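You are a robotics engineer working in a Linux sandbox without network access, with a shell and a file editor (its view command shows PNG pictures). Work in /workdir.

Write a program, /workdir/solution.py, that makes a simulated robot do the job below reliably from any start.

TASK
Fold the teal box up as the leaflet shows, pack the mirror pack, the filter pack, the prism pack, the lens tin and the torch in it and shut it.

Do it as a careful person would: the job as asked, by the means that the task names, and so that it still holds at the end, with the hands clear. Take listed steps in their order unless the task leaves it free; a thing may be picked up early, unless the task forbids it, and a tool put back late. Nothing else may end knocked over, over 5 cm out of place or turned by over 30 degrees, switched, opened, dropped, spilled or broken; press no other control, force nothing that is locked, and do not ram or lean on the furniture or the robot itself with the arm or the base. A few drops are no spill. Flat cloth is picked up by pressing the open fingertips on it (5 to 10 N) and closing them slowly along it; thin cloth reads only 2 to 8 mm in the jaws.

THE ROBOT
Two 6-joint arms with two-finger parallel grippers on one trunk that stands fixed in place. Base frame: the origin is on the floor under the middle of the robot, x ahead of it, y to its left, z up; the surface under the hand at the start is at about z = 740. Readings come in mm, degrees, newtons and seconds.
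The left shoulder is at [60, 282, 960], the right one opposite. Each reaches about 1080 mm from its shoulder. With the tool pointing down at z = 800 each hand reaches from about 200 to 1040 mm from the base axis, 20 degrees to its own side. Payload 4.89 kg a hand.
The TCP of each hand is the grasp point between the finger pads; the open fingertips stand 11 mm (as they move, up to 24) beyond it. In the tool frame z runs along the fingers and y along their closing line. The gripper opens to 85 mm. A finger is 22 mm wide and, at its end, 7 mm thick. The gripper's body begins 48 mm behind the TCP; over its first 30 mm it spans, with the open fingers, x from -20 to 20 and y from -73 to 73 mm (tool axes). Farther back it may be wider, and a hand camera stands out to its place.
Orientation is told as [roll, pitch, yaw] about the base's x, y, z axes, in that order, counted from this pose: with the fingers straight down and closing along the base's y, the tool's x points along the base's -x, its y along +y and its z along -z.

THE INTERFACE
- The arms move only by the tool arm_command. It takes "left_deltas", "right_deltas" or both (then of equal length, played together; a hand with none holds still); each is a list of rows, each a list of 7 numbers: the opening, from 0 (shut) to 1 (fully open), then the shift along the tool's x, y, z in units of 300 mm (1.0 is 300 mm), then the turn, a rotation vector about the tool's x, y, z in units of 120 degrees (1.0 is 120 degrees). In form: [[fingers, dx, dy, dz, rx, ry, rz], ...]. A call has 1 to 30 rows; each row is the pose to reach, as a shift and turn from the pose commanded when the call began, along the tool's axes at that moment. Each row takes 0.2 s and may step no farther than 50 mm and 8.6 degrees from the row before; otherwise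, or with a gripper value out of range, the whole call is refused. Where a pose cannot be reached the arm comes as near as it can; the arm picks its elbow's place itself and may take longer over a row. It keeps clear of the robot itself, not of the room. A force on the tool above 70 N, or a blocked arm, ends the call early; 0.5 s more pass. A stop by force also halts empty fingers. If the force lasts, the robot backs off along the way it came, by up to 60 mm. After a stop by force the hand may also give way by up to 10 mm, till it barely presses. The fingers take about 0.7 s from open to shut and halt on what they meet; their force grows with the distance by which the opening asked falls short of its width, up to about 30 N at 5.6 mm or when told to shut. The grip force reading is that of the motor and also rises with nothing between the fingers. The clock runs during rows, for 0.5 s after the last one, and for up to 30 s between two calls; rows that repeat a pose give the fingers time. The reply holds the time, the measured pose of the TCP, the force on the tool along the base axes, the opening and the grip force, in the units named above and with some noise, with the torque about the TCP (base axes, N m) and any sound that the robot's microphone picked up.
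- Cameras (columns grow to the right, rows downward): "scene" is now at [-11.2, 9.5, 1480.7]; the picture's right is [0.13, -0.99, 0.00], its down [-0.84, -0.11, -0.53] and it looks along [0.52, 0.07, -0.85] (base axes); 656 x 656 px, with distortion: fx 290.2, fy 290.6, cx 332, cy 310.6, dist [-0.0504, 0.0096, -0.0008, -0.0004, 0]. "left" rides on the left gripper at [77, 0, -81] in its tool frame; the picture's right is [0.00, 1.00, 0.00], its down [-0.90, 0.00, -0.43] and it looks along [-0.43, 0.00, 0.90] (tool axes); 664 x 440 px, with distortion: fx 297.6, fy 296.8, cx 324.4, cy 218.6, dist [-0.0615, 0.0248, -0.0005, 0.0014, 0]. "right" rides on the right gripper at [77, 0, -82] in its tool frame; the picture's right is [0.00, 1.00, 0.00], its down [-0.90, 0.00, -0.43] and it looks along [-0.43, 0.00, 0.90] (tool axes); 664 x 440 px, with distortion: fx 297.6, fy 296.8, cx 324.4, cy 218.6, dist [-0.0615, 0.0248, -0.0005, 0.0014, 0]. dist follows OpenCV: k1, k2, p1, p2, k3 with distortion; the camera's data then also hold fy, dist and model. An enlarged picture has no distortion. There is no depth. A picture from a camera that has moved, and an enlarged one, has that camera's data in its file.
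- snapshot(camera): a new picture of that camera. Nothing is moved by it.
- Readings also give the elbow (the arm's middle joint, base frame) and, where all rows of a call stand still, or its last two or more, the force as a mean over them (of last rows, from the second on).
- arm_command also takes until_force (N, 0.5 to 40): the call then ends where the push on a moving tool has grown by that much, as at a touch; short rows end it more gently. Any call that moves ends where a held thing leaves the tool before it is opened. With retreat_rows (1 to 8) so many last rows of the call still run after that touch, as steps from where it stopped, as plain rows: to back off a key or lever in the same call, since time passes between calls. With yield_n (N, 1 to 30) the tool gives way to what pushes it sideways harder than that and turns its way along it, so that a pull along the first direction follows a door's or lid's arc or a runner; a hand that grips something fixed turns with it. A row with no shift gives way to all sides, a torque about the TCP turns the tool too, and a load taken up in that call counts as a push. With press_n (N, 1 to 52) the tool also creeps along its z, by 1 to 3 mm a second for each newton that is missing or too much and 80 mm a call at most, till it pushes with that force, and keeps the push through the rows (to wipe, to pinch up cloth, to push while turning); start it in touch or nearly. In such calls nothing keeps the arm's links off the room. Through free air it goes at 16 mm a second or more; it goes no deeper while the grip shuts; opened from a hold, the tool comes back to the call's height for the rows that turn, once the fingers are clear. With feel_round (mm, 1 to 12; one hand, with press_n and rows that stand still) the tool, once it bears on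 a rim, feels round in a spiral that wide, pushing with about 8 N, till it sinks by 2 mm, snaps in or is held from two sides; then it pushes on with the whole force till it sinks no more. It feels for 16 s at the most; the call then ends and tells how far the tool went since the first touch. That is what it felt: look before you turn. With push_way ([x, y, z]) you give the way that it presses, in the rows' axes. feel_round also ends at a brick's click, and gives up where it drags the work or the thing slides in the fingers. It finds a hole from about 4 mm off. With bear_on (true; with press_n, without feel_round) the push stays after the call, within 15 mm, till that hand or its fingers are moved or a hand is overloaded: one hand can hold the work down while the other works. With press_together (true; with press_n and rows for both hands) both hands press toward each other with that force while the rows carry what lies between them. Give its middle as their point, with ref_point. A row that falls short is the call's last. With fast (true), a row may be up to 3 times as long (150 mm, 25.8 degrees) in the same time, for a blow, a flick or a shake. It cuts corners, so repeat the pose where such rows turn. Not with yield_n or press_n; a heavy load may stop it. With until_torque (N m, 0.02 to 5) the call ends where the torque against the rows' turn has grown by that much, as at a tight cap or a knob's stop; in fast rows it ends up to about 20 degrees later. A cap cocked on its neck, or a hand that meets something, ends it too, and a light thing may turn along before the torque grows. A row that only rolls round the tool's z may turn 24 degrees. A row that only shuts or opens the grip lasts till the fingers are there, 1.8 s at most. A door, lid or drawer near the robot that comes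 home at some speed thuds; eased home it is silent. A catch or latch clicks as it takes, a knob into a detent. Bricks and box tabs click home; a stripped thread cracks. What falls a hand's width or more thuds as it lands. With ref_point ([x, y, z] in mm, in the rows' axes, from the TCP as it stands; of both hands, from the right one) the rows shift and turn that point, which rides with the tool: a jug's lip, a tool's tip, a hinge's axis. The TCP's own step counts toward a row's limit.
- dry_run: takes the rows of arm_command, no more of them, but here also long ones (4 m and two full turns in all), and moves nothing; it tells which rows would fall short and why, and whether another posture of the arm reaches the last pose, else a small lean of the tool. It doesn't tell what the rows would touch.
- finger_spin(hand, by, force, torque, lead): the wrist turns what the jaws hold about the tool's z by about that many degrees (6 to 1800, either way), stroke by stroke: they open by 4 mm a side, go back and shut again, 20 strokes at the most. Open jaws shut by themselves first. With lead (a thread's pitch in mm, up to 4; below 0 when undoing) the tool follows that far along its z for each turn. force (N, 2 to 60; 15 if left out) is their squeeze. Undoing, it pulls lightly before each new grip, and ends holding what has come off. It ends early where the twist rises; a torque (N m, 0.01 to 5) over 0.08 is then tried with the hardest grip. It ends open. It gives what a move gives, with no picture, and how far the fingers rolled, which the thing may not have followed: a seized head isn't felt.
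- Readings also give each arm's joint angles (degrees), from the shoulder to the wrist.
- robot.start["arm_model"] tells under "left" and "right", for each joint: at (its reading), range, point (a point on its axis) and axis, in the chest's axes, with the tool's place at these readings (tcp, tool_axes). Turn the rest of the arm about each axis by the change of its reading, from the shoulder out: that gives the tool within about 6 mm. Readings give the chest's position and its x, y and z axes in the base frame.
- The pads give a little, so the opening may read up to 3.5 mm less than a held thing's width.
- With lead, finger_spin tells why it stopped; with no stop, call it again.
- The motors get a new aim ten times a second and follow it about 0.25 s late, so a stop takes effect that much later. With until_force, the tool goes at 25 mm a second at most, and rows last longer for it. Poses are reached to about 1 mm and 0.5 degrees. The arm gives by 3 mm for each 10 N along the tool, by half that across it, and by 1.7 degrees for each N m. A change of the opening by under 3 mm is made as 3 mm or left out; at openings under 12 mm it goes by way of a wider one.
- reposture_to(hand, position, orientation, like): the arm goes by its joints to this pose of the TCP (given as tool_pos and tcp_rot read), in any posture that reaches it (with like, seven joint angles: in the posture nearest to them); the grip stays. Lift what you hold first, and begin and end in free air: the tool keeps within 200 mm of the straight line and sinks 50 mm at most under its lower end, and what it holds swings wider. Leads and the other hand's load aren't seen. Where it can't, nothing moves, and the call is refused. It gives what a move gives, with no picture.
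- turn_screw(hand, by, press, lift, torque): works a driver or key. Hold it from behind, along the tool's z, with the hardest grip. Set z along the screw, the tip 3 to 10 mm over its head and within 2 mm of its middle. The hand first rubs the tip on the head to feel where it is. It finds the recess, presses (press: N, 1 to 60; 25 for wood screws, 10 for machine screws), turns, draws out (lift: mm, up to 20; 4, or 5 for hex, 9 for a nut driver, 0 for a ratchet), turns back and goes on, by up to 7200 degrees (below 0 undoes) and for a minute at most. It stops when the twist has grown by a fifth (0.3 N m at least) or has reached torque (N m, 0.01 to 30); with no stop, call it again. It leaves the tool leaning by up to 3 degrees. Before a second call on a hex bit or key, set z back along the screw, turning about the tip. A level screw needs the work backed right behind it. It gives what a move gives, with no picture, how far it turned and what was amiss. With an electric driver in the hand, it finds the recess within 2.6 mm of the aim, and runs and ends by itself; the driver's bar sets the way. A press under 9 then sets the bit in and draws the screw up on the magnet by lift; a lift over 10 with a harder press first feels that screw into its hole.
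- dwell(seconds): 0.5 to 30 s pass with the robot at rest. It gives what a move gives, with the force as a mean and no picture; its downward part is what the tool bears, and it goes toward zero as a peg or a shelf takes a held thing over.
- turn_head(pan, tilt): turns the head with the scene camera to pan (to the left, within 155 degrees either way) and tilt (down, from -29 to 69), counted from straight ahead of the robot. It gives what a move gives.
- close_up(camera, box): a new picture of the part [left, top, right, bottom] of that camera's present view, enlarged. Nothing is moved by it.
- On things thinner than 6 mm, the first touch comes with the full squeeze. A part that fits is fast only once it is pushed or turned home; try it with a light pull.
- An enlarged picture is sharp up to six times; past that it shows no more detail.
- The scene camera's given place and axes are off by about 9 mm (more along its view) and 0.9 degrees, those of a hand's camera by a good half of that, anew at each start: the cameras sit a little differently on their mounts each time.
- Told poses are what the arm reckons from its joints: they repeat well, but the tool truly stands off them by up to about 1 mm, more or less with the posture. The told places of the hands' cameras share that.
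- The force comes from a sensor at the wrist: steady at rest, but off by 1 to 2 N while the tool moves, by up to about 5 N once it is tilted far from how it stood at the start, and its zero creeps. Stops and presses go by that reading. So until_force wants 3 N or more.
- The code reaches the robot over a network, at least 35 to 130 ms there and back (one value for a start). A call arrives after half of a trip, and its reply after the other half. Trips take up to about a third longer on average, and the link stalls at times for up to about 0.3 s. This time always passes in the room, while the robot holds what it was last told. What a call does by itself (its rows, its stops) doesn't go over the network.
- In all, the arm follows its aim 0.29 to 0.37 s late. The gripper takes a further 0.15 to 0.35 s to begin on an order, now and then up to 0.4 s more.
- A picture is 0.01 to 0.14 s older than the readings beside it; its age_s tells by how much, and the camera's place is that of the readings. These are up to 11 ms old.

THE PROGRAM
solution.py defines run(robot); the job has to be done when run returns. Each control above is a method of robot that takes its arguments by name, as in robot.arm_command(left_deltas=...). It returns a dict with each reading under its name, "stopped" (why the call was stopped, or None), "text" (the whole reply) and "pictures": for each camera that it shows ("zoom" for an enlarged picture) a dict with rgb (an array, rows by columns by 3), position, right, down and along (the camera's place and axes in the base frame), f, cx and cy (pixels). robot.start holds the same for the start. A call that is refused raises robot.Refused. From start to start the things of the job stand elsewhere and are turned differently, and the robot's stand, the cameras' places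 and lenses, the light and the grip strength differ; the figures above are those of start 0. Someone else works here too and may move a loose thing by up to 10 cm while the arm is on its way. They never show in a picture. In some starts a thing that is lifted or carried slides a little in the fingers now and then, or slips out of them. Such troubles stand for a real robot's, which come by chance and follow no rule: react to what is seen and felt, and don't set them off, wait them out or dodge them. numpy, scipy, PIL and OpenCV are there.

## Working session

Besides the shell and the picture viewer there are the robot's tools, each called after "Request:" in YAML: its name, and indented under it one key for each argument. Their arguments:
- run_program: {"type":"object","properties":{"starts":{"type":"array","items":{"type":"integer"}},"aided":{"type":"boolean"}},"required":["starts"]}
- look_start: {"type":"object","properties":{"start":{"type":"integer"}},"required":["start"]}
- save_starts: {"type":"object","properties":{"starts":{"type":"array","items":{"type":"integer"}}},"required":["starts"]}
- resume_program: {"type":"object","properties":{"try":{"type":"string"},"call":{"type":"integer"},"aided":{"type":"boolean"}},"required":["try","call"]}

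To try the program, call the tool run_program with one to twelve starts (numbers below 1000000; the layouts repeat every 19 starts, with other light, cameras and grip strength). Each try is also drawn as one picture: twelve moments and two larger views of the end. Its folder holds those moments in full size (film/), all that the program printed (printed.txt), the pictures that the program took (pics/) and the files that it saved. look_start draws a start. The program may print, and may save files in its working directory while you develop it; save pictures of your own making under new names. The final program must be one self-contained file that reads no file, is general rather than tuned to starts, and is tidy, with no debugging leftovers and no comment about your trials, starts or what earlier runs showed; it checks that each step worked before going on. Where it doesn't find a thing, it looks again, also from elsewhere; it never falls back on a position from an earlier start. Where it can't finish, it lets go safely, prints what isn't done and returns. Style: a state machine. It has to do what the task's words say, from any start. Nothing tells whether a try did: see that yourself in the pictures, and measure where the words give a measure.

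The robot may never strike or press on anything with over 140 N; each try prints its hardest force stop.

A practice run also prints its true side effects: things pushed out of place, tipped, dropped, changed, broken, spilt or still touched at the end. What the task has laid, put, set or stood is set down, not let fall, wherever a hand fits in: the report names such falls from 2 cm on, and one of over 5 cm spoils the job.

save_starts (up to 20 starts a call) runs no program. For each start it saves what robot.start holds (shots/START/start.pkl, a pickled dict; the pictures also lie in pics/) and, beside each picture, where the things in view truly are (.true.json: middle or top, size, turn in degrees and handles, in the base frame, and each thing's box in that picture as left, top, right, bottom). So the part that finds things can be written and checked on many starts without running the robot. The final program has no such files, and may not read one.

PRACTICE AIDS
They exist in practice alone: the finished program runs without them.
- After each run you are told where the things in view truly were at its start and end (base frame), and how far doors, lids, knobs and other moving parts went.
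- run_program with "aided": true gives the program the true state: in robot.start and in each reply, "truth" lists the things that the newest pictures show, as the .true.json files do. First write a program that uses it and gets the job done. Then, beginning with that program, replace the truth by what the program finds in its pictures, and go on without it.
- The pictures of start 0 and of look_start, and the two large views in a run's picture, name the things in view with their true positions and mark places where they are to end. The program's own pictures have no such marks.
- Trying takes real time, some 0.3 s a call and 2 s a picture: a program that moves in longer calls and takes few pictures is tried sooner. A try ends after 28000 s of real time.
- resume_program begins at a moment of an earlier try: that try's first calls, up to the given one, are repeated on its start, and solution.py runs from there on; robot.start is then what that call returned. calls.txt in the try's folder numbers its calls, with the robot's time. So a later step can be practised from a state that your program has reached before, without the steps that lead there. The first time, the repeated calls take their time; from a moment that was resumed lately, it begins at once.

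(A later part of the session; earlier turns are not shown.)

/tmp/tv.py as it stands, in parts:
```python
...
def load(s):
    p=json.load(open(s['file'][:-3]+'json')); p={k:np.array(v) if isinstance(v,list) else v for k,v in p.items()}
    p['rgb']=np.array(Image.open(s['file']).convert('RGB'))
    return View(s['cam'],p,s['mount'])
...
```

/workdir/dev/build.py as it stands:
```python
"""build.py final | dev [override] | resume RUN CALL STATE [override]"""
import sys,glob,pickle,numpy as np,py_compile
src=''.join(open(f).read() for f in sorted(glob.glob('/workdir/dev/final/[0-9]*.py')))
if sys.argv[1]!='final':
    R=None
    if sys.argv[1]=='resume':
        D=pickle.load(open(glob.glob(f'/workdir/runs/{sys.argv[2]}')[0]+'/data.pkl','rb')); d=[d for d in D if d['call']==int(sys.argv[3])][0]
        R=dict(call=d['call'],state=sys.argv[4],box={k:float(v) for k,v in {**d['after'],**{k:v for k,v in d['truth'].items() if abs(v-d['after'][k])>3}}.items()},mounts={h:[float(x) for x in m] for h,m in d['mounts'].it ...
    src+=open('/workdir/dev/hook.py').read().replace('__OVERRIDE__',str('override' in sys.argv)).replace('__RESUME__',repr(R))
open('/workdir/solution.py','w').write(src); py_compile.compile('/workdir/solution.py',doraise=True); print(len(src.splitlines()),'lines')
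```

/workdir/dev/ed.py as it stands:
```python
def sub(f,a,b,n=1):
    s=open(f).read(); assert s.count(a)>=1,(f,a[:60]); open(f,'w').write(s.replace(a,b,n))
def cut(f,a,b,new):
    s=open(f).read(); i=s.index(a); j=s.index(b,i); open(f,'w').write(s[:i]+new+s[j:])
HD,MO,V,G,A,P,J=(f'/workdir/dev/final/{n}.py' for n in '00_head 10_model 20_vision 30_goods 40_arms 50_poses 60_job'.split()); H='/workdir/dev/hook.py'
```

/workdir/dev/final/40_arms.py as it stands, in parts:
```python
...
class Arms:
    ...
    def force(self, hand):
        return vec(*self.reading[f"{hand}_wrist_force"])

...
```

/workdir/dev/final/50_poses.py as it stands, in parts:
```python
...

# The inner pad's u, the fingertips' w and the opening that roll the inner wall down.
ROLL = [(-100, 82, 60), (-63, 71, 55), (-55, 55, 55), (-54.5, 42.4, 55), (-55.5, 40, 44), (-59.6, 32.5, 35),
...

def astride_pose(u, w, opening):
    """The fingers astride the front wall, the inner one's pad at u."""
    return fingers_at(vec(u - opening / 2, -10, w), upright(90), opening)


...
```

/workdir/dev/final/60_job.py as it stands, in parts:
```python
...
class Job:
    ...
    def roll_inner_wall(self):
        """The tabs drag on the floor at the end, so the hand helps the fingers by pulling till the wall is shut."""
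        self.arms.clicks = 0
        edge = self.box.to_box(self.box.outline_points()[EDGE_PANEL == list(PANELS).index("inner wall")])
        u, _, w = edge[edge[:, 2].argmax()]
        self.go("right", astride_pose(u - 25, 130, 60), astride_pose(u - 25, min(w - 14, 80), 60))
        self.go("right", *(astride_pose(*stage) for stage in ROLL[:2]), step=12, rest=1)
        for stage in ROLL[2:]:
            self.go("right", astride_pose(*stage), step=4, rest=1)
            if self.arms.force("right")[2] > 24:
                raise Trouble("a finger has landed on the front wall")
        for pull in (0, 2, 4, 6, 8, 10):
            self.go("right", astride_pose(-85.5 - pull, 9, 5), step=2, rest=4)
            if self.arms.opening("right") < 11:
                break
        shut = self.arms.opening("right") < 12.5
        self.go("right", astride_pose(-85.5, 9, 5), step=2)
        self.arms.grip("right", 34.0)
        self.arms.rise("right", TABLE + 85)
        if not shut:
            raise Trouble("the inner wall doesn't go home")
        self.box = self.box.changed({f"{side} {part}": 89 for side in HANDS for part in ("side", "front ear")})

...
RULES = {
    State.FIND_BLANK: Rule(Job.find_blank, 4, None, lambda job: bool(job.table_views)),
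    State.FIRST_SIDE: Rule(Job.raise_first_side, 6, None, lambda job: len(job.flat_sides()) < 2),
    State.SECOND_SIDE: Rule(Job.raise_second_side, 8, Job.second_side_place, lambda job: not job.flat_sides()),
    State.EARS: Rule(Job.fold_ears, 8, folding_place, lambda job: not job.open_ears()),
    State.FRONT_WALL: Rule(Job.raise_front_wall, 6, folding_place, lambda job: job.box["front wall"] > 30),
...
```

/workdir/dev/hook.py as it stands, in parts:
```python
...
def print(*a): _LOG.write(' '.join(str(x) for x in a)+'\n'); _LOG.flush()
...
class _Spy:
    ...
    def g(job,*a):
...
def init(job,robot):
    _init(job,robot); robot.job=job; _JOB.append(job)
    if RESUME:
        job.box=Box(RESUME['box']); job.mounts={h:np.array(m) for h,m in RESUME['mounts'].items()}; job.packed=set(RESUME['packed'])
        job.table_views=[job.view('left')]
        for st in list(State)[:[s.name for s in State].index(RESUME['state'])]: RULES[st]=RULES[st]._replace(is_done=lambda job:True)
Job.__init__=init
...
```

View /tmp/m.png

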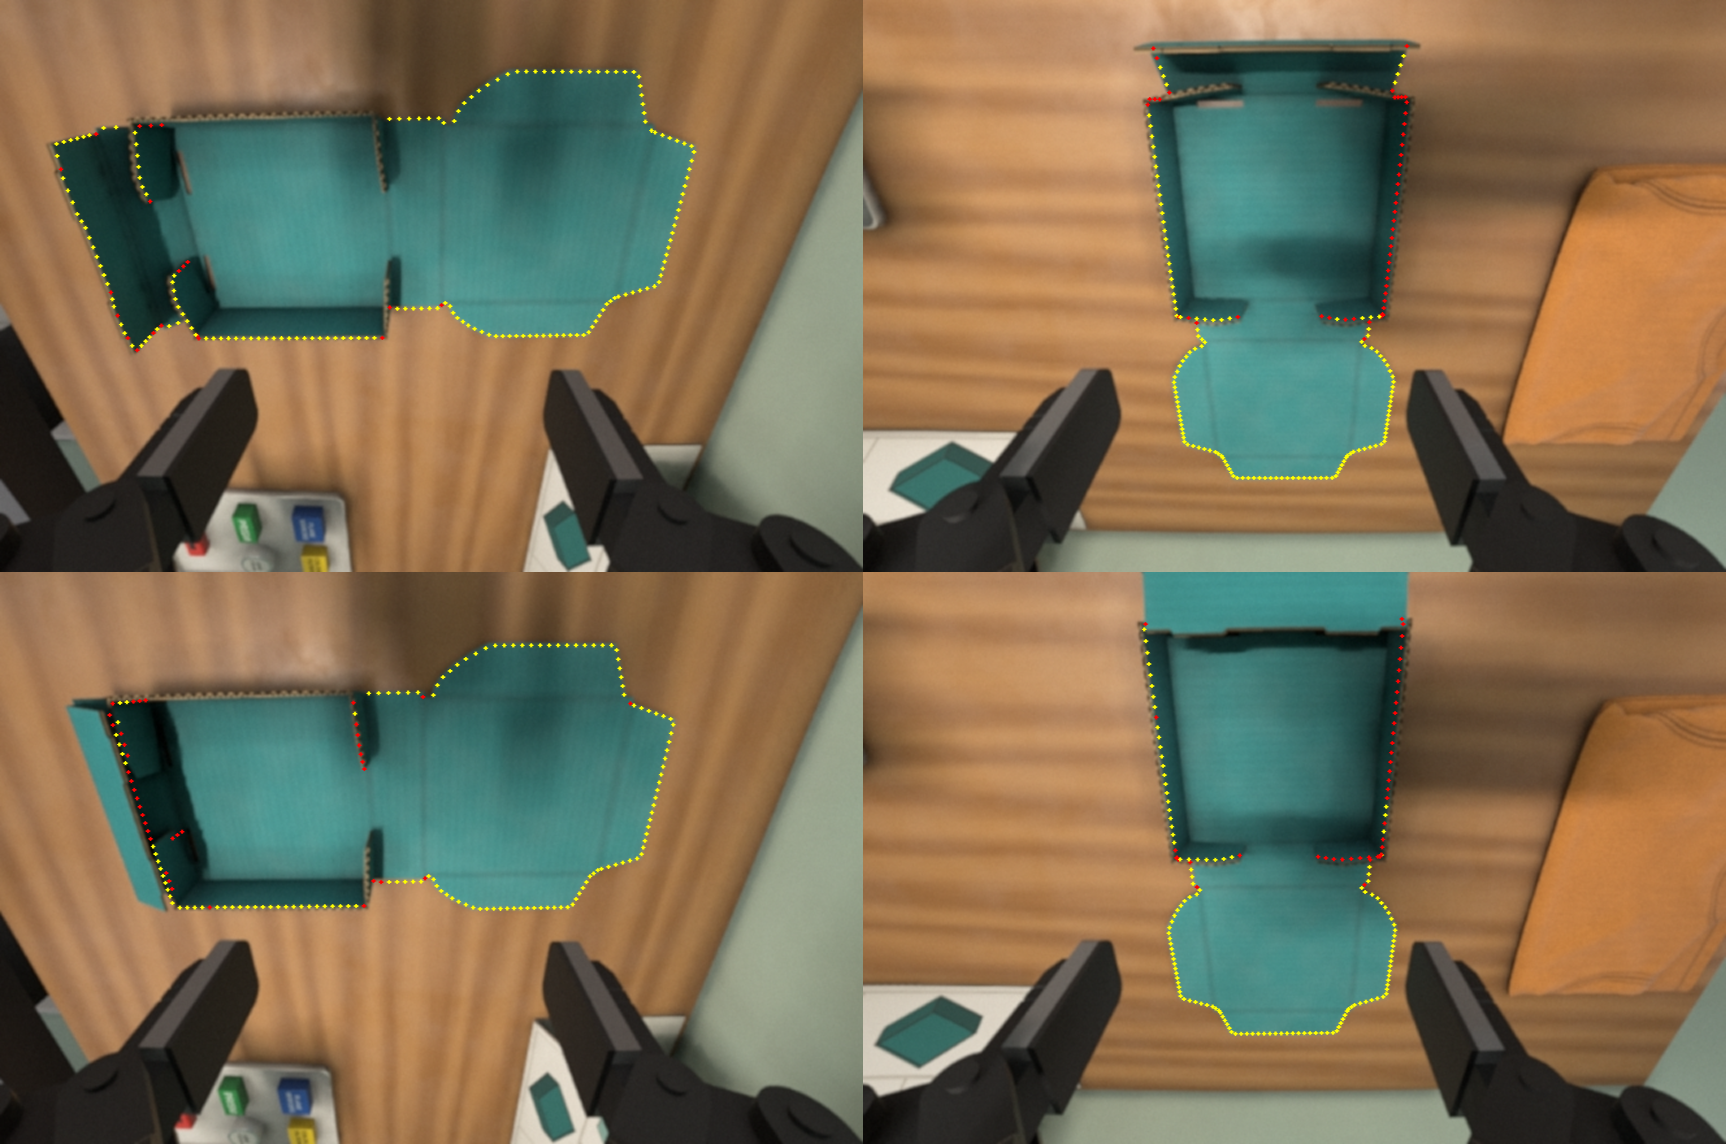

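```bash
cd /workdir && cat > dev/t_roll.py <<'E'
import glob,re,sys,pickle
for d in sorted(sum((glob.glob(f'/workdir/runs/{a}_*') for a in sys.argv[1:]),[])):
    L=open(d+'/log.txt').read().split('== ')
    rf=[s for s in L if s.startswith('raise_front_wall')]; ro=[s for s in L if s.startswith('roll_front_wall')]
    if not ro: continue
    tri=lambda s:[tuple(map(int,m)) for m in re.findall(r'fw=(-?\d+) wt=(-?\d+) iw=(-?\d+) @',s)]
    D=[r for r in pickle.load(open(d+'/data.pkl','rb')) if r['kind']=='inspect' and r['expected'].get('front wall')==52]
    T=D[-1]['truth'] if D else {}
    a=max(tri(rf[-1]),key=lambda t:t[1]+t[2]) if rf else None
    seq=[t for t in tri(ro[-1]) if t[0]>70][:9]
    print(d[-12:],'sides',[round(T.get(k,0)) for k in('left side','right side','left front ear','right front ear')],'bend',a,' '.join(f'{t[1]}/{t[2]}' for t in seq),'clicks',sum(l.count('click') for l in ro[-1].splitlines() if 'heard' in l))
E
python3 dev/t_roll.py 044 045 046 049
```

```text
s/044_start1 sides [83, 83, 82, 82] bend (91, 51, 38) 38/22 52/32 52/51 65/58 82/58 91/60 92/60 96/63 93/67 clicks 2
/044_start11 sides [83, 83, 82, 82] bend (91, 50, 40) 38/24 50/35 52/52 70/55 85/56 95/57 97/62 95/65 84/80 clicks 2
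/044_start16 sides [84, 84, 83, 83] bend (91, 58, 32) 44/18 58/25 69/31 90/31 97/40 97/53 97/61 92/69 78/91 clicks 2
s/044_start2 sides [83, 83, 82, 82] bend (91, 54, 35) 38/22 53/32 53/50 71/52 90/50 97/55 97/61 95/65 83/82 clicks 2
s/044_start3 sides [87, 87, 83, 82] bend (77, 84, 18) 69/10 80/15 90/18 97/22 98/23 98/43 98/54 98/61 93/68 clicks 2
s/044_start5 sides [84, 84, 82, 82] bend (91, 57, 33) 39/20 54/30 56/47 77/48 94/46 96/55 96/56 96/63 93/68 clicks 2
/045_start19 sides [84, 84, 82, 82] bend (91, 56, 33) 40/21 55/30 59/44 81/44 97/44 97/55 97/62 86/77 78/101 clicks 2
/045_start23 sides [86, 86, 84, 84] bend (91, 68, 21) 50/10 66/16 80/22 98/22 98/40 98/52 98/59 96/63 90/71 clicks 2
/045_start25 sides [87, 87, 85, 85] bend (90, 75, 14) 55/6 72/11 88/13 98/20 98/35 98/35 98/52 98/53 97/60 clicks 2
/045_start26 sides [84, 84, 83, 83] bend (91, 55, 34) 42/20 56/28 59/43 80/42 96/41 98/53 97/62 97/62 92/70 clicks 2
/045_start27 sides [86, 86, 84, 84] bend (91, 72, 18) 52/10 68/15 82/19 98/23 98/42 97/56 97/61 94/66 82/85 clicks 2
/045_start28 sides [84, 84, 82, 82] bend (91, 56, 33) 40/21 54/30 55/48 75/49 93/47 97/55 97/62 97/62 93/68 clicks 2
/045_start31 sides [83, 83, 82, 82] bend (91, 52, 37) 39/22 52/32 54/48 73/50 90/50 97/54 97/62 92/69 77/91 clicks 2
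/045_start32 sides [83, 83, 82, 82] bend (91, 55, 35) 39/22 53/33 55/50 72/53 91/51 97/54 97/62 93/68 77/92 clicks 2
/045_start33 sides [84, 84, 83, 83] bend (91, 59, 30) 42/19 57/27 67/36 89/34 98/40 98/53 98/53 97/59 95/64 clicks 2
/045_start34 sides [84, 84, 82, 82] bend (91, 57, 32) 40/20 56/30 59/47 80/44 97/44 97/56 97/56 96/63 88/72 clicks 2
/045_start36 sides [84, 84, 83, 83] bend (91, 59, 30) 42/19 57/27 57/46 75/48 91/44 94/46 97/55 97/61 97/61 clicks 2
/046_start39 sides [84, 84, 82, 82] bend (92, 56, 34) 38/22 54/32 56/49 74/51 92/49 97/55 97/55 92/68 93/67 clicks 2
/046_start40 sides [87, 87, 83, 83] bend (79, 86, 15) 68/7 79/12 92/14 97/16 98/22 98/42 98/54 97/59 93/68 clicks 2
/046_start41 sides [84, 84, 83, 83] bend (91, 60, 29) 42/18 58/26 62/40 85/38 97/41 98/51 98/59 96/63 89/73 clicks 2
/046_start43 sides [83, 83, 82, 82] bend (92, 51, 37) 38/22 53/32 53/51 66/58 84/58 92/59 94/59 93/67 93/67 clicks 2
/046_start44 sides [84, 84, 83, 83] bend (91, 59, 30) 42/19 57/27 58/43 77/44 95/43 97/52 97/53 97/61 94/66 clicks 2
/046_start48 sides [84, 84, 82, 82] bend (91, 56, 34) 40/21 54/30 59/47 77/48 95/45 97/55 97/56 97/62 93/68 clicks 2
/046_start49 sides [83, 83, 82, 82] bend (92, 53, 35) 39/20 53/30 53/48 72/51 92/48 97/54 97/54 96/58 96/63 clicks 2
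/046_start52 sides [84, 84, 83, 83] bend (91, 58, 33) 41/22 54/30 58/44 75/45 91/45 92/45 98/49 98/50 98/58 clicks 2
/046_start54 sides [87, 87, 83, 82] bend (76, 90, 13) 70/10 82/14 89/20 90/29 93/34 98/44 97/55 97/57 97/62 clicks 2
/046_start56 sides [85, 85, 84, 84] bend (91, 63, 26) 48/14 64/21 75/28 94/27 98/42 97/49 97/54 97/62 94/66 clicks 2
049_start100 sides [84, 84, 82, 82] bend (92, 51, 38) 39/22 52/32 58/47 67/46 80/45 96/44 98/53 95/65 95/65 clicks 2
049_start101 sides [83, 83, 82, 82] bend (91, 50, 40) 39/23 53/33 54/51 61/52 73/53 91/50 96/54 97/56 96/62 clicks 2
049_start102 sides [83, 83, 82, 82] bend (92, 55, 35) 38/22 52/32 55/48 61/48 74/51 90/49 97/54 97/62 96/64 clicks 2
049_start103 sides [82, 82, 82, 82] bend (91, 48, 42) 33/28 45/40 45/60 49/63 50/77 50/94 50/102 50/103 51/108 clicks 0
049_start104 sides [84, 84, 82, 82] bend (91, 57, 32) 41/20 55/28 56/46 65/45 77/46 94/44 97/55 95/65 95/65 clicks 2
049_start105 sides [84, 84, 82, 82] bend (92, 57, 32) 40/20 54/29 58/44 67/43 78/44 95/43 97/60 96/64 96/64 clicks 2
049_start106 sides [83, 83, 82, 82] bend (92, 55, 35) 39/23 52/32 56/48 64/49 76/50 94/47 97/53 97/54 97/61 clicks 2
049_start107 sides [84, 84, 82, 82] bend (91, 56, 34) 39/21 54/31 54/48 63/47 75/48 93/46 97/54 97/54 97/61 clicks 2
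049_start108 sides [84, 84, 82, 82] bend (91, 54, 35) 40/21 55/30 58/48 67/46 81/47 93/51 97/57 97/62 96/64 clicks 2
049_start109 sides [83, 83, 82, 82] bend (92, 52, 36) 38/22 52/31 51/49 60/49 70/52 88/50 96/52 97/56 97/61 clicks 2
049_start110 sides [87, 87, 85, 84] bend (88, 79, 13) 57/6 75/10 91/12 97/13 98/24 98/44 98/55 97/62 88/75 clicks 2
049_start111 sides [87, 87, 83, 82] bend (76, 89, 14) 74/4 86/9 93/13 90/19 80/42 97/38 97/44 98/55 97/61 clicks 2
```

```bash
cd /workdir && python3 - <<'E'
exec(open('dev/ed.py').read())
cut(P,'# The inner pad','\n\n\ndef astride_pose','''# The inner pad's u, the fingertips' w and the opening that roll the inner wall down.  The finger first
# presses close to the creases, so that the wall top bends over the ears before the inner wall gives.
ROLL = [(-100, 82, 60), (-76, 68, 48), (-76, 54, 48), (-74, 41, 48), (-60, 35, 48), (-59.6, 32.5, 35),
        (-61, 20, 32), (-65, 13, 28), (-70, 10, 23), (-75, 10, 18), (-80, 10, 13)]''')
sub(J,'self.arms.force("right")[2] > 24','self.arms.force("right")[2] > 32')
sub('dev/build.py',"R=dict(call=d['call'],","R=dict(only='only' in sys.argv,call=d['call'],")
sub(H,"""        for st in list(State)[:[s.name for s in State].index(RESUME['state'])]: RULES""","""        for st in [s for s in State if s.name!=RESUME['state']] if RESUME['only'] else list(State)[:[s.name for s in State].index(RESUME['state'])]: RULES""")
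E
python3 dev/build.py resume 049_start103 176 ROLL only
```

```text
1559 lines
```

Request:
resume_program:
  try: "049_start103"
  call: 176
  aided: true

```text
start 103: the program ran to its end; ended at 515 s after 42 calls; force stops 0; side effects: none; picture: runs/050_start103/film.png
truly, at the start (base frame, mm): teal box middle [535.0, 177.0, 741.0], turned -83.0 degrees; mirror pack middle [479.0, -131.0, 753.0], turned -92.0 degrees; teal box inside top [537.0, 177.0, 743.0], turned -83.0 degrees; filter pack middle [476.0, -221.0, 752.0], turned -92.0 degrees; prism pack middle [394.0, -128.0, 755.0], turned -92.0 degrees; lens tin middle [391.0, -218.0, 753.0], turned -92.0 degrees; torch middle [308.0, -169.0, 753.0], turned -92.0 degrees; teal box back wall middle [650.0, 191.0, 741.0], turned to -0.0 degrees (shut 90.0, open 0.0); teal box right back ear middle [663.0, 81.0, 741.0], turned to 0.0 degrees (shut 90.0, open 0.0); teal box left back ear middle [636.0, 301.0, 741.0], turned to 0.0 degrees (shut 90.0, open 0.0); teal box right side middle [548.0, 67.0, 741.0], turned to 0.0 degrees (shut 90.0, open 0.0); cream goods tray middle [393.0, -173.0, 746.0], turned -92.0 degrees; teal box left side middle [522.0, 287.0, 741.0], turned to 0.0 degrees (shut 90.0, open 0.0); teal box lid middle [760.0, 204.0, 741.0], turned to 0.0 degrees (shut 90.0, open 0.0); teal box right lid wing middle [775.0, 105.0, 741.0], turned to 0.0 degrees (shut 90.0, open 0.0); blue cloth middle [611.0, -409.0, 766.0], its own corners [[733.0, -405.0, 745.0], [625.0, -445.0, 745.0], [490.0, -435.0, 764.0], [623.0, -415.0, 792.0]], 20% lying open
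truly, at the end (base frame, mm): teal box middle [519.0, 291.0, 741.0], turned -90.0 degrees; mirror pack middle [479.0, -131.0, 753.0], turned -92.0 degrees; teal box inside top [520.0, 291.0, 743.0], turned -90.0 degrees; filter pack middle [476.0, -221.0, 752.0], turned -92.0 degrees; prism pack middle [394.0, -128.0, 755.0], turned -92.0 degrees; lens tin middle [391.0, -218.0, 753.0], turned -92.0 degrees; torch middle [308.0, -169.0, 753.0], turned -92.0 degrees; cream goods tray middle [393.0, -173.0, 746.0], turned -92.0 degrees; teal box left side middle [519.0, 377.0, 766.0], turned to 89.7 degrees (shut 90.0, open 0.0); orange t-shirt middle [645.0, 655.0, 746.0], its own corners (two of the hem, then the upper outer ends) [[811.0, 779.0, 742.0], [479.0, 779.0, 742.0], [576.0, 676.0, 745.0], [714.0, 671.0, 745.0]], the middle of its top edge [645.0, 755.0, 746.0], 49% lying open; teal box wall top middle [430.0, 291.0, 790.0], turned to 89.4 degrees (shut 90.0, open 0.0); teal box left back ear middle [609.0, 350.0, 766.0], turned to 85.1 degrees (shut 90.0, open 0.0); teal box right side middle [519.0, 204.0, 766.0], turned to 89.2 degrees (shut 90.0, open 0.0); teal box inner wall middle [434.0, 291.0, 766.0], turned to 89.8 degrees (shut 90.0, open 0.0); teal box front wall middle [427.0, 291.0, 766.0], turned to 89.4 degrees (shut 90.0, open 0.0); teal box right back ear middle [608.0, 231.0, 766.0], turned to 87.2 degrees (shut 90.0, open 0.0)
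truly, parts that move: teal box back wall turns from 90 (shut) to 0 (open) degrees: -0 at the start, -0.1 to 0.3 on the way, 0.2 at the end; teal box right back ear turns from 90 (shut) to 0 (open) degrees: 0 at the start, -21.2 to 146.6 on the way, 87.2 at the end; teal box left back ear turns from 90 (shut) to 0 (open) degrees: 0 at the start, -31.5 to 143.2 on the way, 85.1 at the end; teal box right side turns from 90 (shut) to 0 (open) degrees: 0 at the start, 0 to 143.7 on the way, 89.2 at the end; teal box left side turns from 90 (shut) to 0 (open) degrees: 0 at the start, 0 to 147.5 on the way, 89.7 at the end; teal box lid turns from 90 (shut) to 0 (open) degrees: 0 at the start, -0.2 to 0.1 on the way, -0.2 at the end; teal box right lid wing turns from 90 (shut) to 0 (open) degrees: 0 at the start, 0 to 0.5 on the way, 0.4 at the end; teal box right front ear turns from 90 (shut) to 0 (open) degrees: -0 at the start, -21.2 to 136.9 on the way, 89.6 at the end
 The box is packed and shut.
```

```bash
cd /workdir && d=$(ls -d runs/* | tail -1); sed -e 's/l [-0-9.,]* F [-0-9.,]* g[0-9/]* | //' $d/log.txt | cut -c1-140 | head -32; tail -6 $d/log.txt | cut -c1-200
```

```text
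== roll_front_wall  #177 438s
    #178 442s L 34.4,30.3,67.6 F 1.1,0.6,-0.4 g0/27 | fw=52 wt=26 iw=23 @517,290
    #179 446s R -129.4,-31.0,170.7 F 0.3,-0.9,-0.5 g85/0 | fw=52 wt=26 iw=23 @517,290
    #180 450s L 34.4,30.6,7.3 F 1.4,0.4,0.1 g0/23 | fw=52 wt=26 iw=23 @517,290 !! stopped in row 17 (left hand): the force on the tool chang
    #181 451s L 34.4,30.4,6.7 F -7.0,-2.1,33.9 g0/23 | fw=52 wt=26 iw=23 @517,290
  CONFIRM #182 451s cpu0.1 x=517.0(+0.0) y=289.8(-0.2) heading=-0.3(-0.3) agree 71.2   
    #183 453s R -169.9,-11.6,75.4 F 0.7,-0.7,0.0 g60/0 | fw=52 wt=26 iw=23 @518,290
    #184 455s R -99.9,-11.4,67.2 F -0.9,1.5,2.4 g48/0 | fw=80 wt=38 iw=32 @518,290
    #185 457s R -98.5,-11.4,55.1 F 1.0,0.0,5.2 g48/1 | fw=77 wt=52 iw=43 @518,290
    #186 458s R -95.9,-11.6,43.6 F 2.5,-0.6,8.0 g49/2 | fw=79 wt=58 iw=58 @518,290
    #187 460s R -84.0,-11.4,35.4 F -0.1,0.3,4.3 g48/1 | fw=91 wt=65 iw=55 @518,290
    #188 462s R -76.3,-11.9,33.8 F -0.1,-0.2,3.6 g35/0 | fw=89 wt=70 iw=54 @518,290
    #189 463s R -76.3,-12.2,22.3 F 0.7,-0.4,3.4 g32/0 | fw=89 wt=84 iw=54 @518,290
    #190 464s R -78.3,-11.8,16.0 F 0.7,0.0,4.5 g28/1 | fw=89 wt=93 iw=57 @518,290
    #191 466s R -80.7,-12.1,11.9 F 1.7,-2.9,2.2 g24/4 | fw=89 wt=96 iw=63 @518,290
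    #192 467s R -81.1,-11.8,12.3 F 5.4,0.2,1.8 g22/14 | fw=89 wt=92 iw=68 @518,290
    #193 469s R -83.4,-12.0,13.0 F 7.6,0.5,1.3 g18/16 | fw=89 wt=80 iw=88 @518,290
    #194 471s R -86.7,-11.8,13.4 F 1.7,-2.5,6.4 g10/18 | fw=90 wt=70 iw=109 @518,291
    #195 472s R -87.2,-11.8,13.4 F 1.2,-2.6,5.8 g9/16 | fw=90 wt=71 iw=109 @518,291
    #196 475s R -87.2,-11.5,13.0 F 0.4,-0.1,0.7 g34/0 | fw=90 wt=75 iw=104 @518,291
    #197 476s R -87.8,-11.1,85.6 F 0.6,0.2,-0.8 g34/0 | fw=90 wt=75 iw=104 @518,291
    #198 478s R -86.9,-10.8,80.3 F 0.1,-0.5,0.0 g0/27 | fw=90 wt=76 iw=103 @518,291
    #199 478s R -86.8,-11.2,62.3 F 0.1,0.0,-0.1 g0/27 | fw=90 wt=76 iw=103 @518,291
    #200 482s R -85.4,-10.8,50.2 F -1.8,-6.2,23.9 g0/23 | fw=90 wt=87 iw=92 @519,291 !! heard: click, click
    #201 484s R -86.3,-11.0,80.3 F 0.8,-0.6,-0.6 g0/27 | fw=89 wt=87 iw=92 @519,291
    #202 485s R -84.8,-49.4,80.8 F 0.7,-0.3,-0.4 g0/26 | fw=89 wt=87 iw=92 @519,291
    #203 486s R -84.9,-48.9,62.7 F -0.3,-0.5,-0.8 g0/27 | fw=89 wt=87 iw=92 @519,291
    #204 490s R -83.7,-49.0,50.2 F -1.7,-4.0,23.7 g0/23 | fw=90 wt=88 iw=91 @519,291
    #205 491s R -84.8,-49.3,80.5 F 0.3,-0.6,-0.8 g0/26 | fw=89 wt=88 iw=91 @519,291
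    #206 492s R -83.9,-11.3,80.3 F 0.1,-0.3,-0.5 g0/26 | fw=89 wt=88 iw=91 @519,291
    #207 493s R -83.9,-10.8,62.7 F 0.5,0.0,0.7 g0/27 | fw=89 wt=88 iw=91 @519,291
    #208 497s R -81.8,-11.2,50.0 F -0.7,-5.5,21.7 g0/27 | fw=90 wt=89 iw=90 @519,291
  INSPECT #216 511s cpu0.3 x=518.1(-0.9) y=290.4(-0.6) heading=-0.5(-0.5) fw=89.3(-0.1) wt=89.1(-0.3) iw=90.0(+0.2) agree 88.7,83.0   
== park ('left',) #216 511s
    #217 514s L -71.3,278.6,189.6 F -0.4,0.3,-0.6 g85/0 |  @519,291
== park ('right',) #217 514s
    #218 515s R -74.4,-351.4,191.0 F 1.0,0.3,0.1 g85/0 |  @519,291
The box is packed and shut.
```

```bash
cd /workdir && python3 - <<'E'
exec(open('dev/ed.py').read())
cut(P,'ROLL = [','\n\n\ndef astride_pose','''ROLL = [(-100, 82, 60), (-70, 70, 52), (-72, 54, 48), (-72, 41, 44), (-72, 41, 33), (-72, 40, 24), (-65, 35, 29),
        (-60, 29, 34), (-61, 20, 32), (-65, 13, 28), (-70, 10, 23), (-75, 10, 18), (-80, 10, 13)]''')
E
cat > dev/roll.sh <<'E'
d=$(ls -d /workdir/runs/* | tail -1); sed -e 's/l [-0-9.,]* F [-0-9.,]* g[0-9/]* | //' $d/log.txt | cut -c1-140 | sed -n '6,26p'; grep -E "^==|INSPECT|^[a-z_]+:" $d/log.txt | cut -c1-200
E
python3 dev/build.py resume 049_start103 176 ROLL only
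```

```text
1559 lines
```

Request:
resume_program:
  try: "049_start103"
  call: 176
  aided: true

```text
start 103: the program ran to its end; ended at 518 s after 46 calls; force stops 0; side effects: none; picture: runs/051_start103/film.png
truly, at the start (base frame, mm): teal box middle [535.0, 177.0, 741.0], turned -83.0 degrees; mirror pack middle [479.0, -131.0, 753.0], turned -92.0 degrees; teal box inside top [537.0, 177.0, 743.0], turned -83.0 degrees; filter pack middle [476.0, -221.0, 752.0], turned -92.0 degrees; prism pack middle [394.0, -128.0, 755.0], turned -92.0 degrees; lens tin middle [391.0, -218.0, 753.0], turned -92.0 degrees; torch middle [308.0, -169.0, 753.0], turned -92.0 degrees; teal box back wall middle [650.0, 191.0, 741.0], turned to -0.0 degrees (shut 90.0, open 0.0); teal box right back ear middle [663.0, 81.0, 741.0], turned to 0.0 degrees (shut 90.0, open 0.0); teal box left back ear middle [636.0, 301.0, 741.0], turned to 0.0 degrees (shut 90.0, open 0.0); teal box right side middle [548.0, 67.0, 741.0], turned to 0.0 degrees (shut 90.0, open 0.0); cream goods tray middle [393.0, -173.0, 746.0], turned -92.0 degrees; teal box left side middle [522.0, 287.0, 741.0], turned to 0.0 degrees (shut 90.0, open 0.0); teal box lid middle [760.0, 204.0, 741.0], turned to 0.0 degrees (shut 90.0, open 0.0); teal box right lid wing middle [775.0, 105.0, 741.0], turned to 0.0 degrees (shut 90.0, open 0.0); blue cloth middle [611.0, -409.0, 766.0], its own corners [[733.0, -405.0, 745.0], [625.0, -445.0, 745.0], [490.0, -435.0, 764.0], [623.0, -415.0, 792.0]], 20% lying open
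truly, at the end (base frame, mm): teal box middle [519.0, 291.0, 741.0], turned -90.0 degrees; mirror pack middle [479.0, -131.0, 753.0], turned -92.0 degrees; teal box inside top [521.0, 291.0, 743.0], turned -90.0 degrees; filter pack middle [476.0, -221.0, 752.0], turned -92.0 degrees; prism pack middle [394.0, -128.0, 755.0], turned -92.0 degrees; lens tin middle [391.0, -218.0, 753.0], turned -92.0 degrees; torch middle [308.0, -169.0, 753.0], turned -92.0 degrees; cream goods tray middle [393.0, -173.0, 746.0], turned -92.0 degrees; teal box left side middle [519.0, 379.0, 766.0], turned to 87.7 degrees (shut 90.0, open 0.0); orange t-shirt middle [645.0, 655.0, 746.0], its own corners (two of the hem, then the upper outer ends) [[811.0, 779.0, 742.0], [479.0, 779.0, 742.0], [576.0, 676.0, 745.0], [714.0, 671.0, 745.0]], the middle of its top edge [645.0, 755.0, 746.0], 49% lying open; teal box inner wall middle [418.0, 291.0, 796.0], turned to 68.8 degrees (shut 90.0, open 0.0); teal box left back ear middle [609.0, 352.0, 767.0], turned to 85.1 degrees (shut 90.0, open 0.0); teal box wall top middle [397.0, 291.0, 783.0], turned to 33.1 degrees (shut 90.0, open 0.0); teal box right side middle [519.0, 203.0, 766.0], turned to 85.5 degrees (shut 90.0, open 0.0); teal box front wall middle [412.0, 291.0, 760.0], turned to 51.4 degrees (shut 90.0, open 0.0); teal box right front ear middle [427.0, 232.0, 768.0], turned to 83.7 degrees (shut 90.0, open 0.0)
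truly, parts that move: teal box back wall turns from 90 (shut) to 0 (open) degrees: -0 at the start, -0 to 0.2 on the way, 0.2 at the end; teal box right back ear turns from 90 (shut) to 0 (open) degrees: 0 at the start, 0 to 87.2 on the way, 87.2 at the end; teal box left back ear turns from 90 (shut) to 0 (open) degrees: 0 at the start, 0 to 85.1 on the way, 85.1 at the end; teal box right side turns from 90 (shut) to 0 (open) degrees: 0 at the start, 0 to 90.3 on the way, 85.5 at the end; teal box left side turns from 90 (shut) to 0 (open) degrees: 0 at the start, 0 to 90.3 on the way, 87.7 at the end; teal box lid turns from 90 (shut) to 0 (open) degrees: 0 at the start, -0.2 to 0 on the way, -0.2 at the end; teal box right lid wing turns from 90 (shut) to 0 (open) degrees: 0 at the start, 0 to 0.4 on the way, 0.4 at the end; teal box inner wall turns from 90 (shut) to 0 (open) degrees: 22.8 at the start, 22.8 to 120.1 on the way, 68.8 at the end
 The box is packed and shut.
```

```bash
cd /workdir && bash dev/roll.sh; python3 dev/build.py resume 046_start54 170 ROLL only
```

```text
  CONFIRM #182 450s cpu0.1 x=517.0(+0.0) y=289.8(-0.2) heading=-0.3(-0.3) agree 69.7   
    #183 452s R -169.9,-10.6,74.5 F -0.3,-0.2,-0.4 g60/0 | fw=52 wt=26 iw=23 @518,290
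    #184 454s R -95.7,-10.6,66.9 F -0.7,0.7,1.0 g52/0 | fw=85 wt=36 iw=31 @518,290
    #185 456s R -93.7,-10.3,54.7 F 2.0,-0.1,5.5 g48/1 | fw=80 wt=50 iw=44 @518,290
    #186 458s R -91.5,-10.2,43.4 F 2.2,-1.2,6.9 g45/3 | fw=83 wt=50 iw=67 @518,290
    #187 459s R -85.9,-10.0,44.1 F 2.5,-0.5,6.4 g34/2 | fw=83 wt=49 iw=70 @518,290
    #188 460s R -82.9,-10.0,43.6 F -0.6,-0.7,6.1 g26/5 | fw=86 wt=49 iw=74 @518,290
    #189 462s R -77.7,-10.2,36.8 F 0.2,-0.9,4.8 g29/0 | fw=91 wt=55 iw=72 @518,290
    #190 463s R -75.8,-10.3,30.4 F 0.9,-0.5,3.9 g34/1 | fw=90 wt=56 iw=74 @518,290
    #191 464s R -75.9,-10.6,22.3 F 0.2,-0.5,4.6 g32/2 | fw=91 wt=58 iw=82 @518,290
    #192 466s R -77.6,-10.6,15.9 F -2.1,1.2,0.3 g29/2 | fw=90 wt=58 iw=92 @518,290 !! stopped in row 3 (right hand): the held thing left the
    #193 467s R -78.1,-10.1,14.2 F 0.5,-0.8,3.9 g28/1 | fw=89 wt=58 iw=94 @518,290
    #194 469s R -80.6,-10.3,11.3 F 1.3,0.3,3.4 g23/2 | fw=89 wt=58 iw=103 @518,290
    #195 470s R -82.9,-10.0,10.1 F 3.5,1.3,-0.4 g18/3 | fw=89 wt=58 iw=109 @518,290
    #196 471s R -85.3,-10.4,10.0 F 3.5,1.2,-0.7 g13/2 | fw=90 wt=58 iw=116 @518,290 !! stopped in row 2 (right hand): the held thing left th
    #197 472s R -85.7,-10.4,9.9 F 3.9,-2.1,0.1 g13/1 | fw=90 wt=58 iw=117 @518,290
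    #198 474s R -87.1,-10.5,9.5 F 3.7,-2.1,0.9 g9/13 | fw=90 wt=59 iw=120 @518,291
    #199 475s R -87.1,-10.5,9.5 F 3.6,-1.8,1.1 g9/13 | fw=90 wt=59 iw=120 @518,291
    #200 477s R -88.5,-10.5,9.4 F 2.2,0.0,1.1 g35/1 | fw=89 wt=52 iw=111 @518,291
    #201 478s R -88.8,-9.9,84.6 F 0.3,-0.5,-0.4 g34/0 | fw=52 wt=33 iw=69 @518,291
    #202 480s R -87.9,-9.9,79.6 F 0.2,-0.1,-0.1 g0/27 | fw=52 wt=33 iw=69 @518,291
== roll_front_wall  #177 438s
  INSPECT #220 513s cpu0.9 x=518.4(-0.6) y=289.3(-1.7) heading=-0.3(-0.3) fw=93.5(+42.1) wt=94.0(+60.9) iw=90.0(+21.2) agree 79.6,76.4 OFF fw,wt,iw  
== park ('left',) #220 513s
== park ('right',) #221 516s
1559 lines
```

Request:
resume_program:
  try: "046_start54"
  call: 170
  aided: true

```text
start 54: the program ran to its end; ended at 626 s after 98 calls; force stops 0; side effects: none; picture: runs/052_start54/film.png
truly, at the start (base frame, mm): teal box middle [508.0, 238.0, 741.0], turned 24.0 degrees; mirror pack middle [302.0, -56.0, 753.0], turned -9.0 degrees; teal box inside top [507.0, 240.0, 743.0], turned 24.0 degrees; filter pack middle [391.0, -70.0, 752.0], turned -9.0 degrees; prism pack middle [289.0, -140.0, 755.0], turned -9.0 degrees; lens tin middle [378.0, -154.0, 753.0], turned -9.0 degrees; torch middle [320.0, -231.0, 753.0], turned -9.0 degrees; teal box right front ear middle [657.0, 177.0, 741.0], turned to -0.0 degrees (shut 90.0, open 0.0); blue cloth middle [611.0, -358.0, 766.0], its own corners [[733.0, -355.0, 745.0], [625.0, -395.0, 745.0], [490.0, -385.0, 764.0], [623.0, -365.0, 792.0]], 20% lying open; teal box right side middle [609.0, 284.0, 741.0], turned to 0.0 degrees (shut 90.0, open 0.0); teal box front wall middle [555.0, 133.0, 741.0], turned to -0.0 degrees (shut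 90.0, open 0.0); grey tray middle [635.0, -385.0, 752.0], turned -180.0 degrees; teal box wall top middle [567.0, 108.0, 741.0], turned to -0.0 degrees (shut 90.0, open 0.0); teal box inner wall middle [578.0, 83.0, 741.0], turned to 0.0 degrees (shut 90.0, open 0.0); teal box right back ear middle [561.0, 389.0, 741.0], turned to 0.0 degrees (shut 90.0, open 0.0); teal box left front ear middle [455.0, 86.0, 741.0], turned to -0.0 degrees (shut 90.0, open 0.0)
truly, at the end (base frame, mm): teal box middle [531.0, 288.0, 741.0], turned -90.0 degrees; mirror pack middle [302.0, -56.0, 753.0], turned -9.0 degrees; teal box inside top [533.0, 288.0, 743.0], turned -90.0 degrees; filter pack middle [391.0, -70.0, 752.0], turned -9.0 degrees; prism pack middle [289.0, -140.0, 755.0], turned -9.0 degrees; lens tin middle [378.0, -154.0, 753.0], turned -9.0 degrees; torch middle [320.0, -231.0, 753.0], turned -9.0 degrees; cream goods tray middle [334.0, -147.0, 746.0], turned -9.0 degrees; teal box left side middle [530.0, 376.0, 766.0], turned to 87.2 degrees (shut 90.0, open 0.0); teal box left front ear middle [439.0, 346.0, 767.0], turned to 83.6 degrees (shut 90.0, open 0.0); orange t-shirt middle [645.0, 705.0, 746.0], its own corners (two of the hem, then the upper outer ends) [[811.0, 829.0, 742.0], [478.0, 829.0, 742.0], [576.0, 726.0, 745.0], [713.0, 722.0, 745.0]], the middle of its top edge [645.0, 805.0, 746.0], 49% lying open; teal box inner wall middle [413.0, 287.0, 803.0], turned to 1.3 degrees (shut 90.0, open 0.0); teal box right side middle [532.0, 200.0, 766.0], turned to 87.1 degrees (shut 90.0, open 0.0); teal box left back ear middle [621.0, 350.0, 767.0], turned to 85.9 degrees (shut 90.0, open 0.0); teal box wall top middle [405.0, 287.0, 778.0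], turned to 62.8 degrees (shut 90.0, open 0.0); teal box front wall middle [421.0, 287.0, 758.0], turned to 42.7 degrees (shut 90.0, open 0.0)
truly, parts that move: teal box right front ear turns from 90 (shut) to 0 (open) degrees: -0 at the start, -0 to 95.3 on the way, 83.5 at the end; teal box right side turns from 90 (shut) to 0 (open) degrees: 0 at the start, 0 to 90.6 on the way, 87.1 at the end; teal box front wall turns from 90 (shut) to 0 (open) degrees: -0 at the start, -0 to 72.6 on the way, 42.7 at the end; teal box wall top turns from 90 (shut) to 0 (open) degrees: -0 at the start, -0 to 106.8 on the way, 62.8 at the end; teal box inner wall turns from 90 (shut) to 0 (open) degrees: 0 at the start, 0 to 14.3 on the way, 1.3 at the end; teal box right back ear turns from 90 (shut) to 0 (open) degrees: 0 at the start, 0 to 86.8 on the way, 86.4 at the end; teal box left front ear turns from 90 (shut) to 0 (open) degrees: -0 at the start, -0 to 95.3 on the way, 83.6 at the end; teal box left side turns from 90 (shut) to 0 (open) degrees: 87.3 at the start, 84.7 to 90.6 on the way, 87.2 at the end
 Not done: rolling the front wall in and locking its tabs; lifting the lid; raising the back wall; folding the wings; folding the flap; packing the goods; guiding the wings into the box; tucking the fl
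```

```bash
cd /workdir && bash dev/roll.sh
```

```text
  CONFIRM #176 452s cpu0.1 x=517.7(-1.3) y=288.1(+0.1) heading=0.6(-0.4) agree 53.0   
    #177 454s R -184.1,-10.4,69.2 F -0.5,0.0,1.2 g60/0 | fw=38 wt=51 iw=1 @519,288
    #178 458s R -97.7,-9.5,66.4 F -0.4,-1.0,1.8 g52/0 | fw=73 wt=75 iw=4 @519,288
    #179 459s R -96.8,-10.0,53.6 F 0.7,0.7,6.2 g48/2 | fw=66 wt=93 iw=9 @519,288
    #180 461s R -91.4,-9.5,47.5 F 5.2,-4.7,18.4 g46/6 | fw=64 wt=96 iw=13 @519,288
    #181 462s R -86.3,-9.5,49.2 F 4.6,-2.1,18.6 g35/4 | fw=64 wt=95 iw=14 @519,289
    #182 464s R -81.4,-9.4,49.8 F 5.8,-3.3,20.2 g26/4 | fw=64 wt=95 iw=14 @519,289
    #183 465s R -79.6,-9.4,48.2 F -3.2,-6.3,27.9 g32/8 | fw=64 wt=99 iw=10 @519,289
    #184 467s R -79.4,-9.1,46.7 F -7.5,-7.8,39.4 g38/9 | fw=64 wt=103 iw=3 @519,289
roll_front_wall: a finger has landed on the front wall
    #185 469s L 39.7,49.0,34.6 F -0.8,0.1,-0.9 g0/33 | r -79.2,-8.9,46.7 F -8.0,-8.4,40.1 g38/9 | fw=64 wt=104 iw=2 @520,289
    #186 470s R -78.1,-9.3,71.4 F -1.2,0.3,0.2 g35/0 | fw=61 wt=82 iw=4 @530,289 !! stopped in row 4 (right hand): the held thing left the t
    #187 472s R -77.4,-9.8,73.4 F -1.2,0.8,1.1 g33/0 | fw=58 wt=82 iw=4 @535,288
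    #188 474s R -78.0,-10.4,130.7 F -0.1,0.4,0.6 g34/0 | fw=43 wt=60 iw=1 @536,288
    #189 476s R -80.8,-348.7,191.9 F -0.8,0.1,0.3 g85/0 | fw=43 wt=60 iw=1 @536,288
    #190 479s L 39.7,49.3,239.7 F -1.3,0.1,-1.2 g0/33 | wt=60 iw=1 @536,288
    #191 482s L 127.6,25.5,240.3 F -0.6,0.2,-0.3 g85/0 | iw=1 @536,288
    #193 485s L 16.7,0.8,240.2 F 0.1,-0.0,-0.3 g85/0 | wt=60 iw=1 @536,288
  INSPECT #194 485s cpu0.2 x=534.9(-1.1) y=288.1(+0.1) heading=0.9(-0.1) fw=42.9(+0.2) wt=56.3(-3.8) iw=6.0(+4.9) agree 84.3,85.5   
== slide_box ((515.0, 288.0),) #194 485s
    #195 488s L 39.1,90.1,78.1 F -0.5,0.0,0.7 g32/0 |  @536,288
== roll_front_wall  #171 439s
roll_front_wall: a finger has landed on the front wall
  INSPECT #194 485s cpu0.2 x=534.9(-1.1) y=288.1(+0.1) heading=0.9(-0.1) fw=42.9(+0.2) wt=56.3(-3.8) iw=6.0(+4.9) agree 84.3,85.5   
== slide_box ((515.0, 288.0),) #194 485s
  INSPECT #207 509s cpu0.2 x=514.5(-1.5) y=288.0(-0.0) heading=0.1(+0.1) agree 83.7,87.9   
== roll_front_wall  #207 509s
roll_front_wall: a finger has landed on the front wall
  INSPECT #230 553s cpu0.2 x=527.5(-1.5) y=288.6(-0.4) heading=0.1(+0.1) fw=43.6(+0.9) wt=56.6(-5.4) iw=7.3(+5.9) agree 83.8,86.2   
== slide_box ((515.0, 288.0),) #230 553s
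  INSPECT #243 576s cpu0.2 x=514.8(-2.2) y=287.8(-0.2) heading=0.3(+0.3) agree 83.2,90.9 OFF x  
== roll_front_wall  #243 576s
roll_front_wall: a finger has landed on the front wall
  INSPECT #266 621s cpu0.2 x=529.6(-1.4) y=288.0(-0.0) heading=0.5(+0.5) fw=44.0(+1.3) wt=61.7(-1.1) iw=1.8(+0.5) agree 83.9,86.7   
== park ('left',) #266 621s
== park ('right',) #267 624s
```

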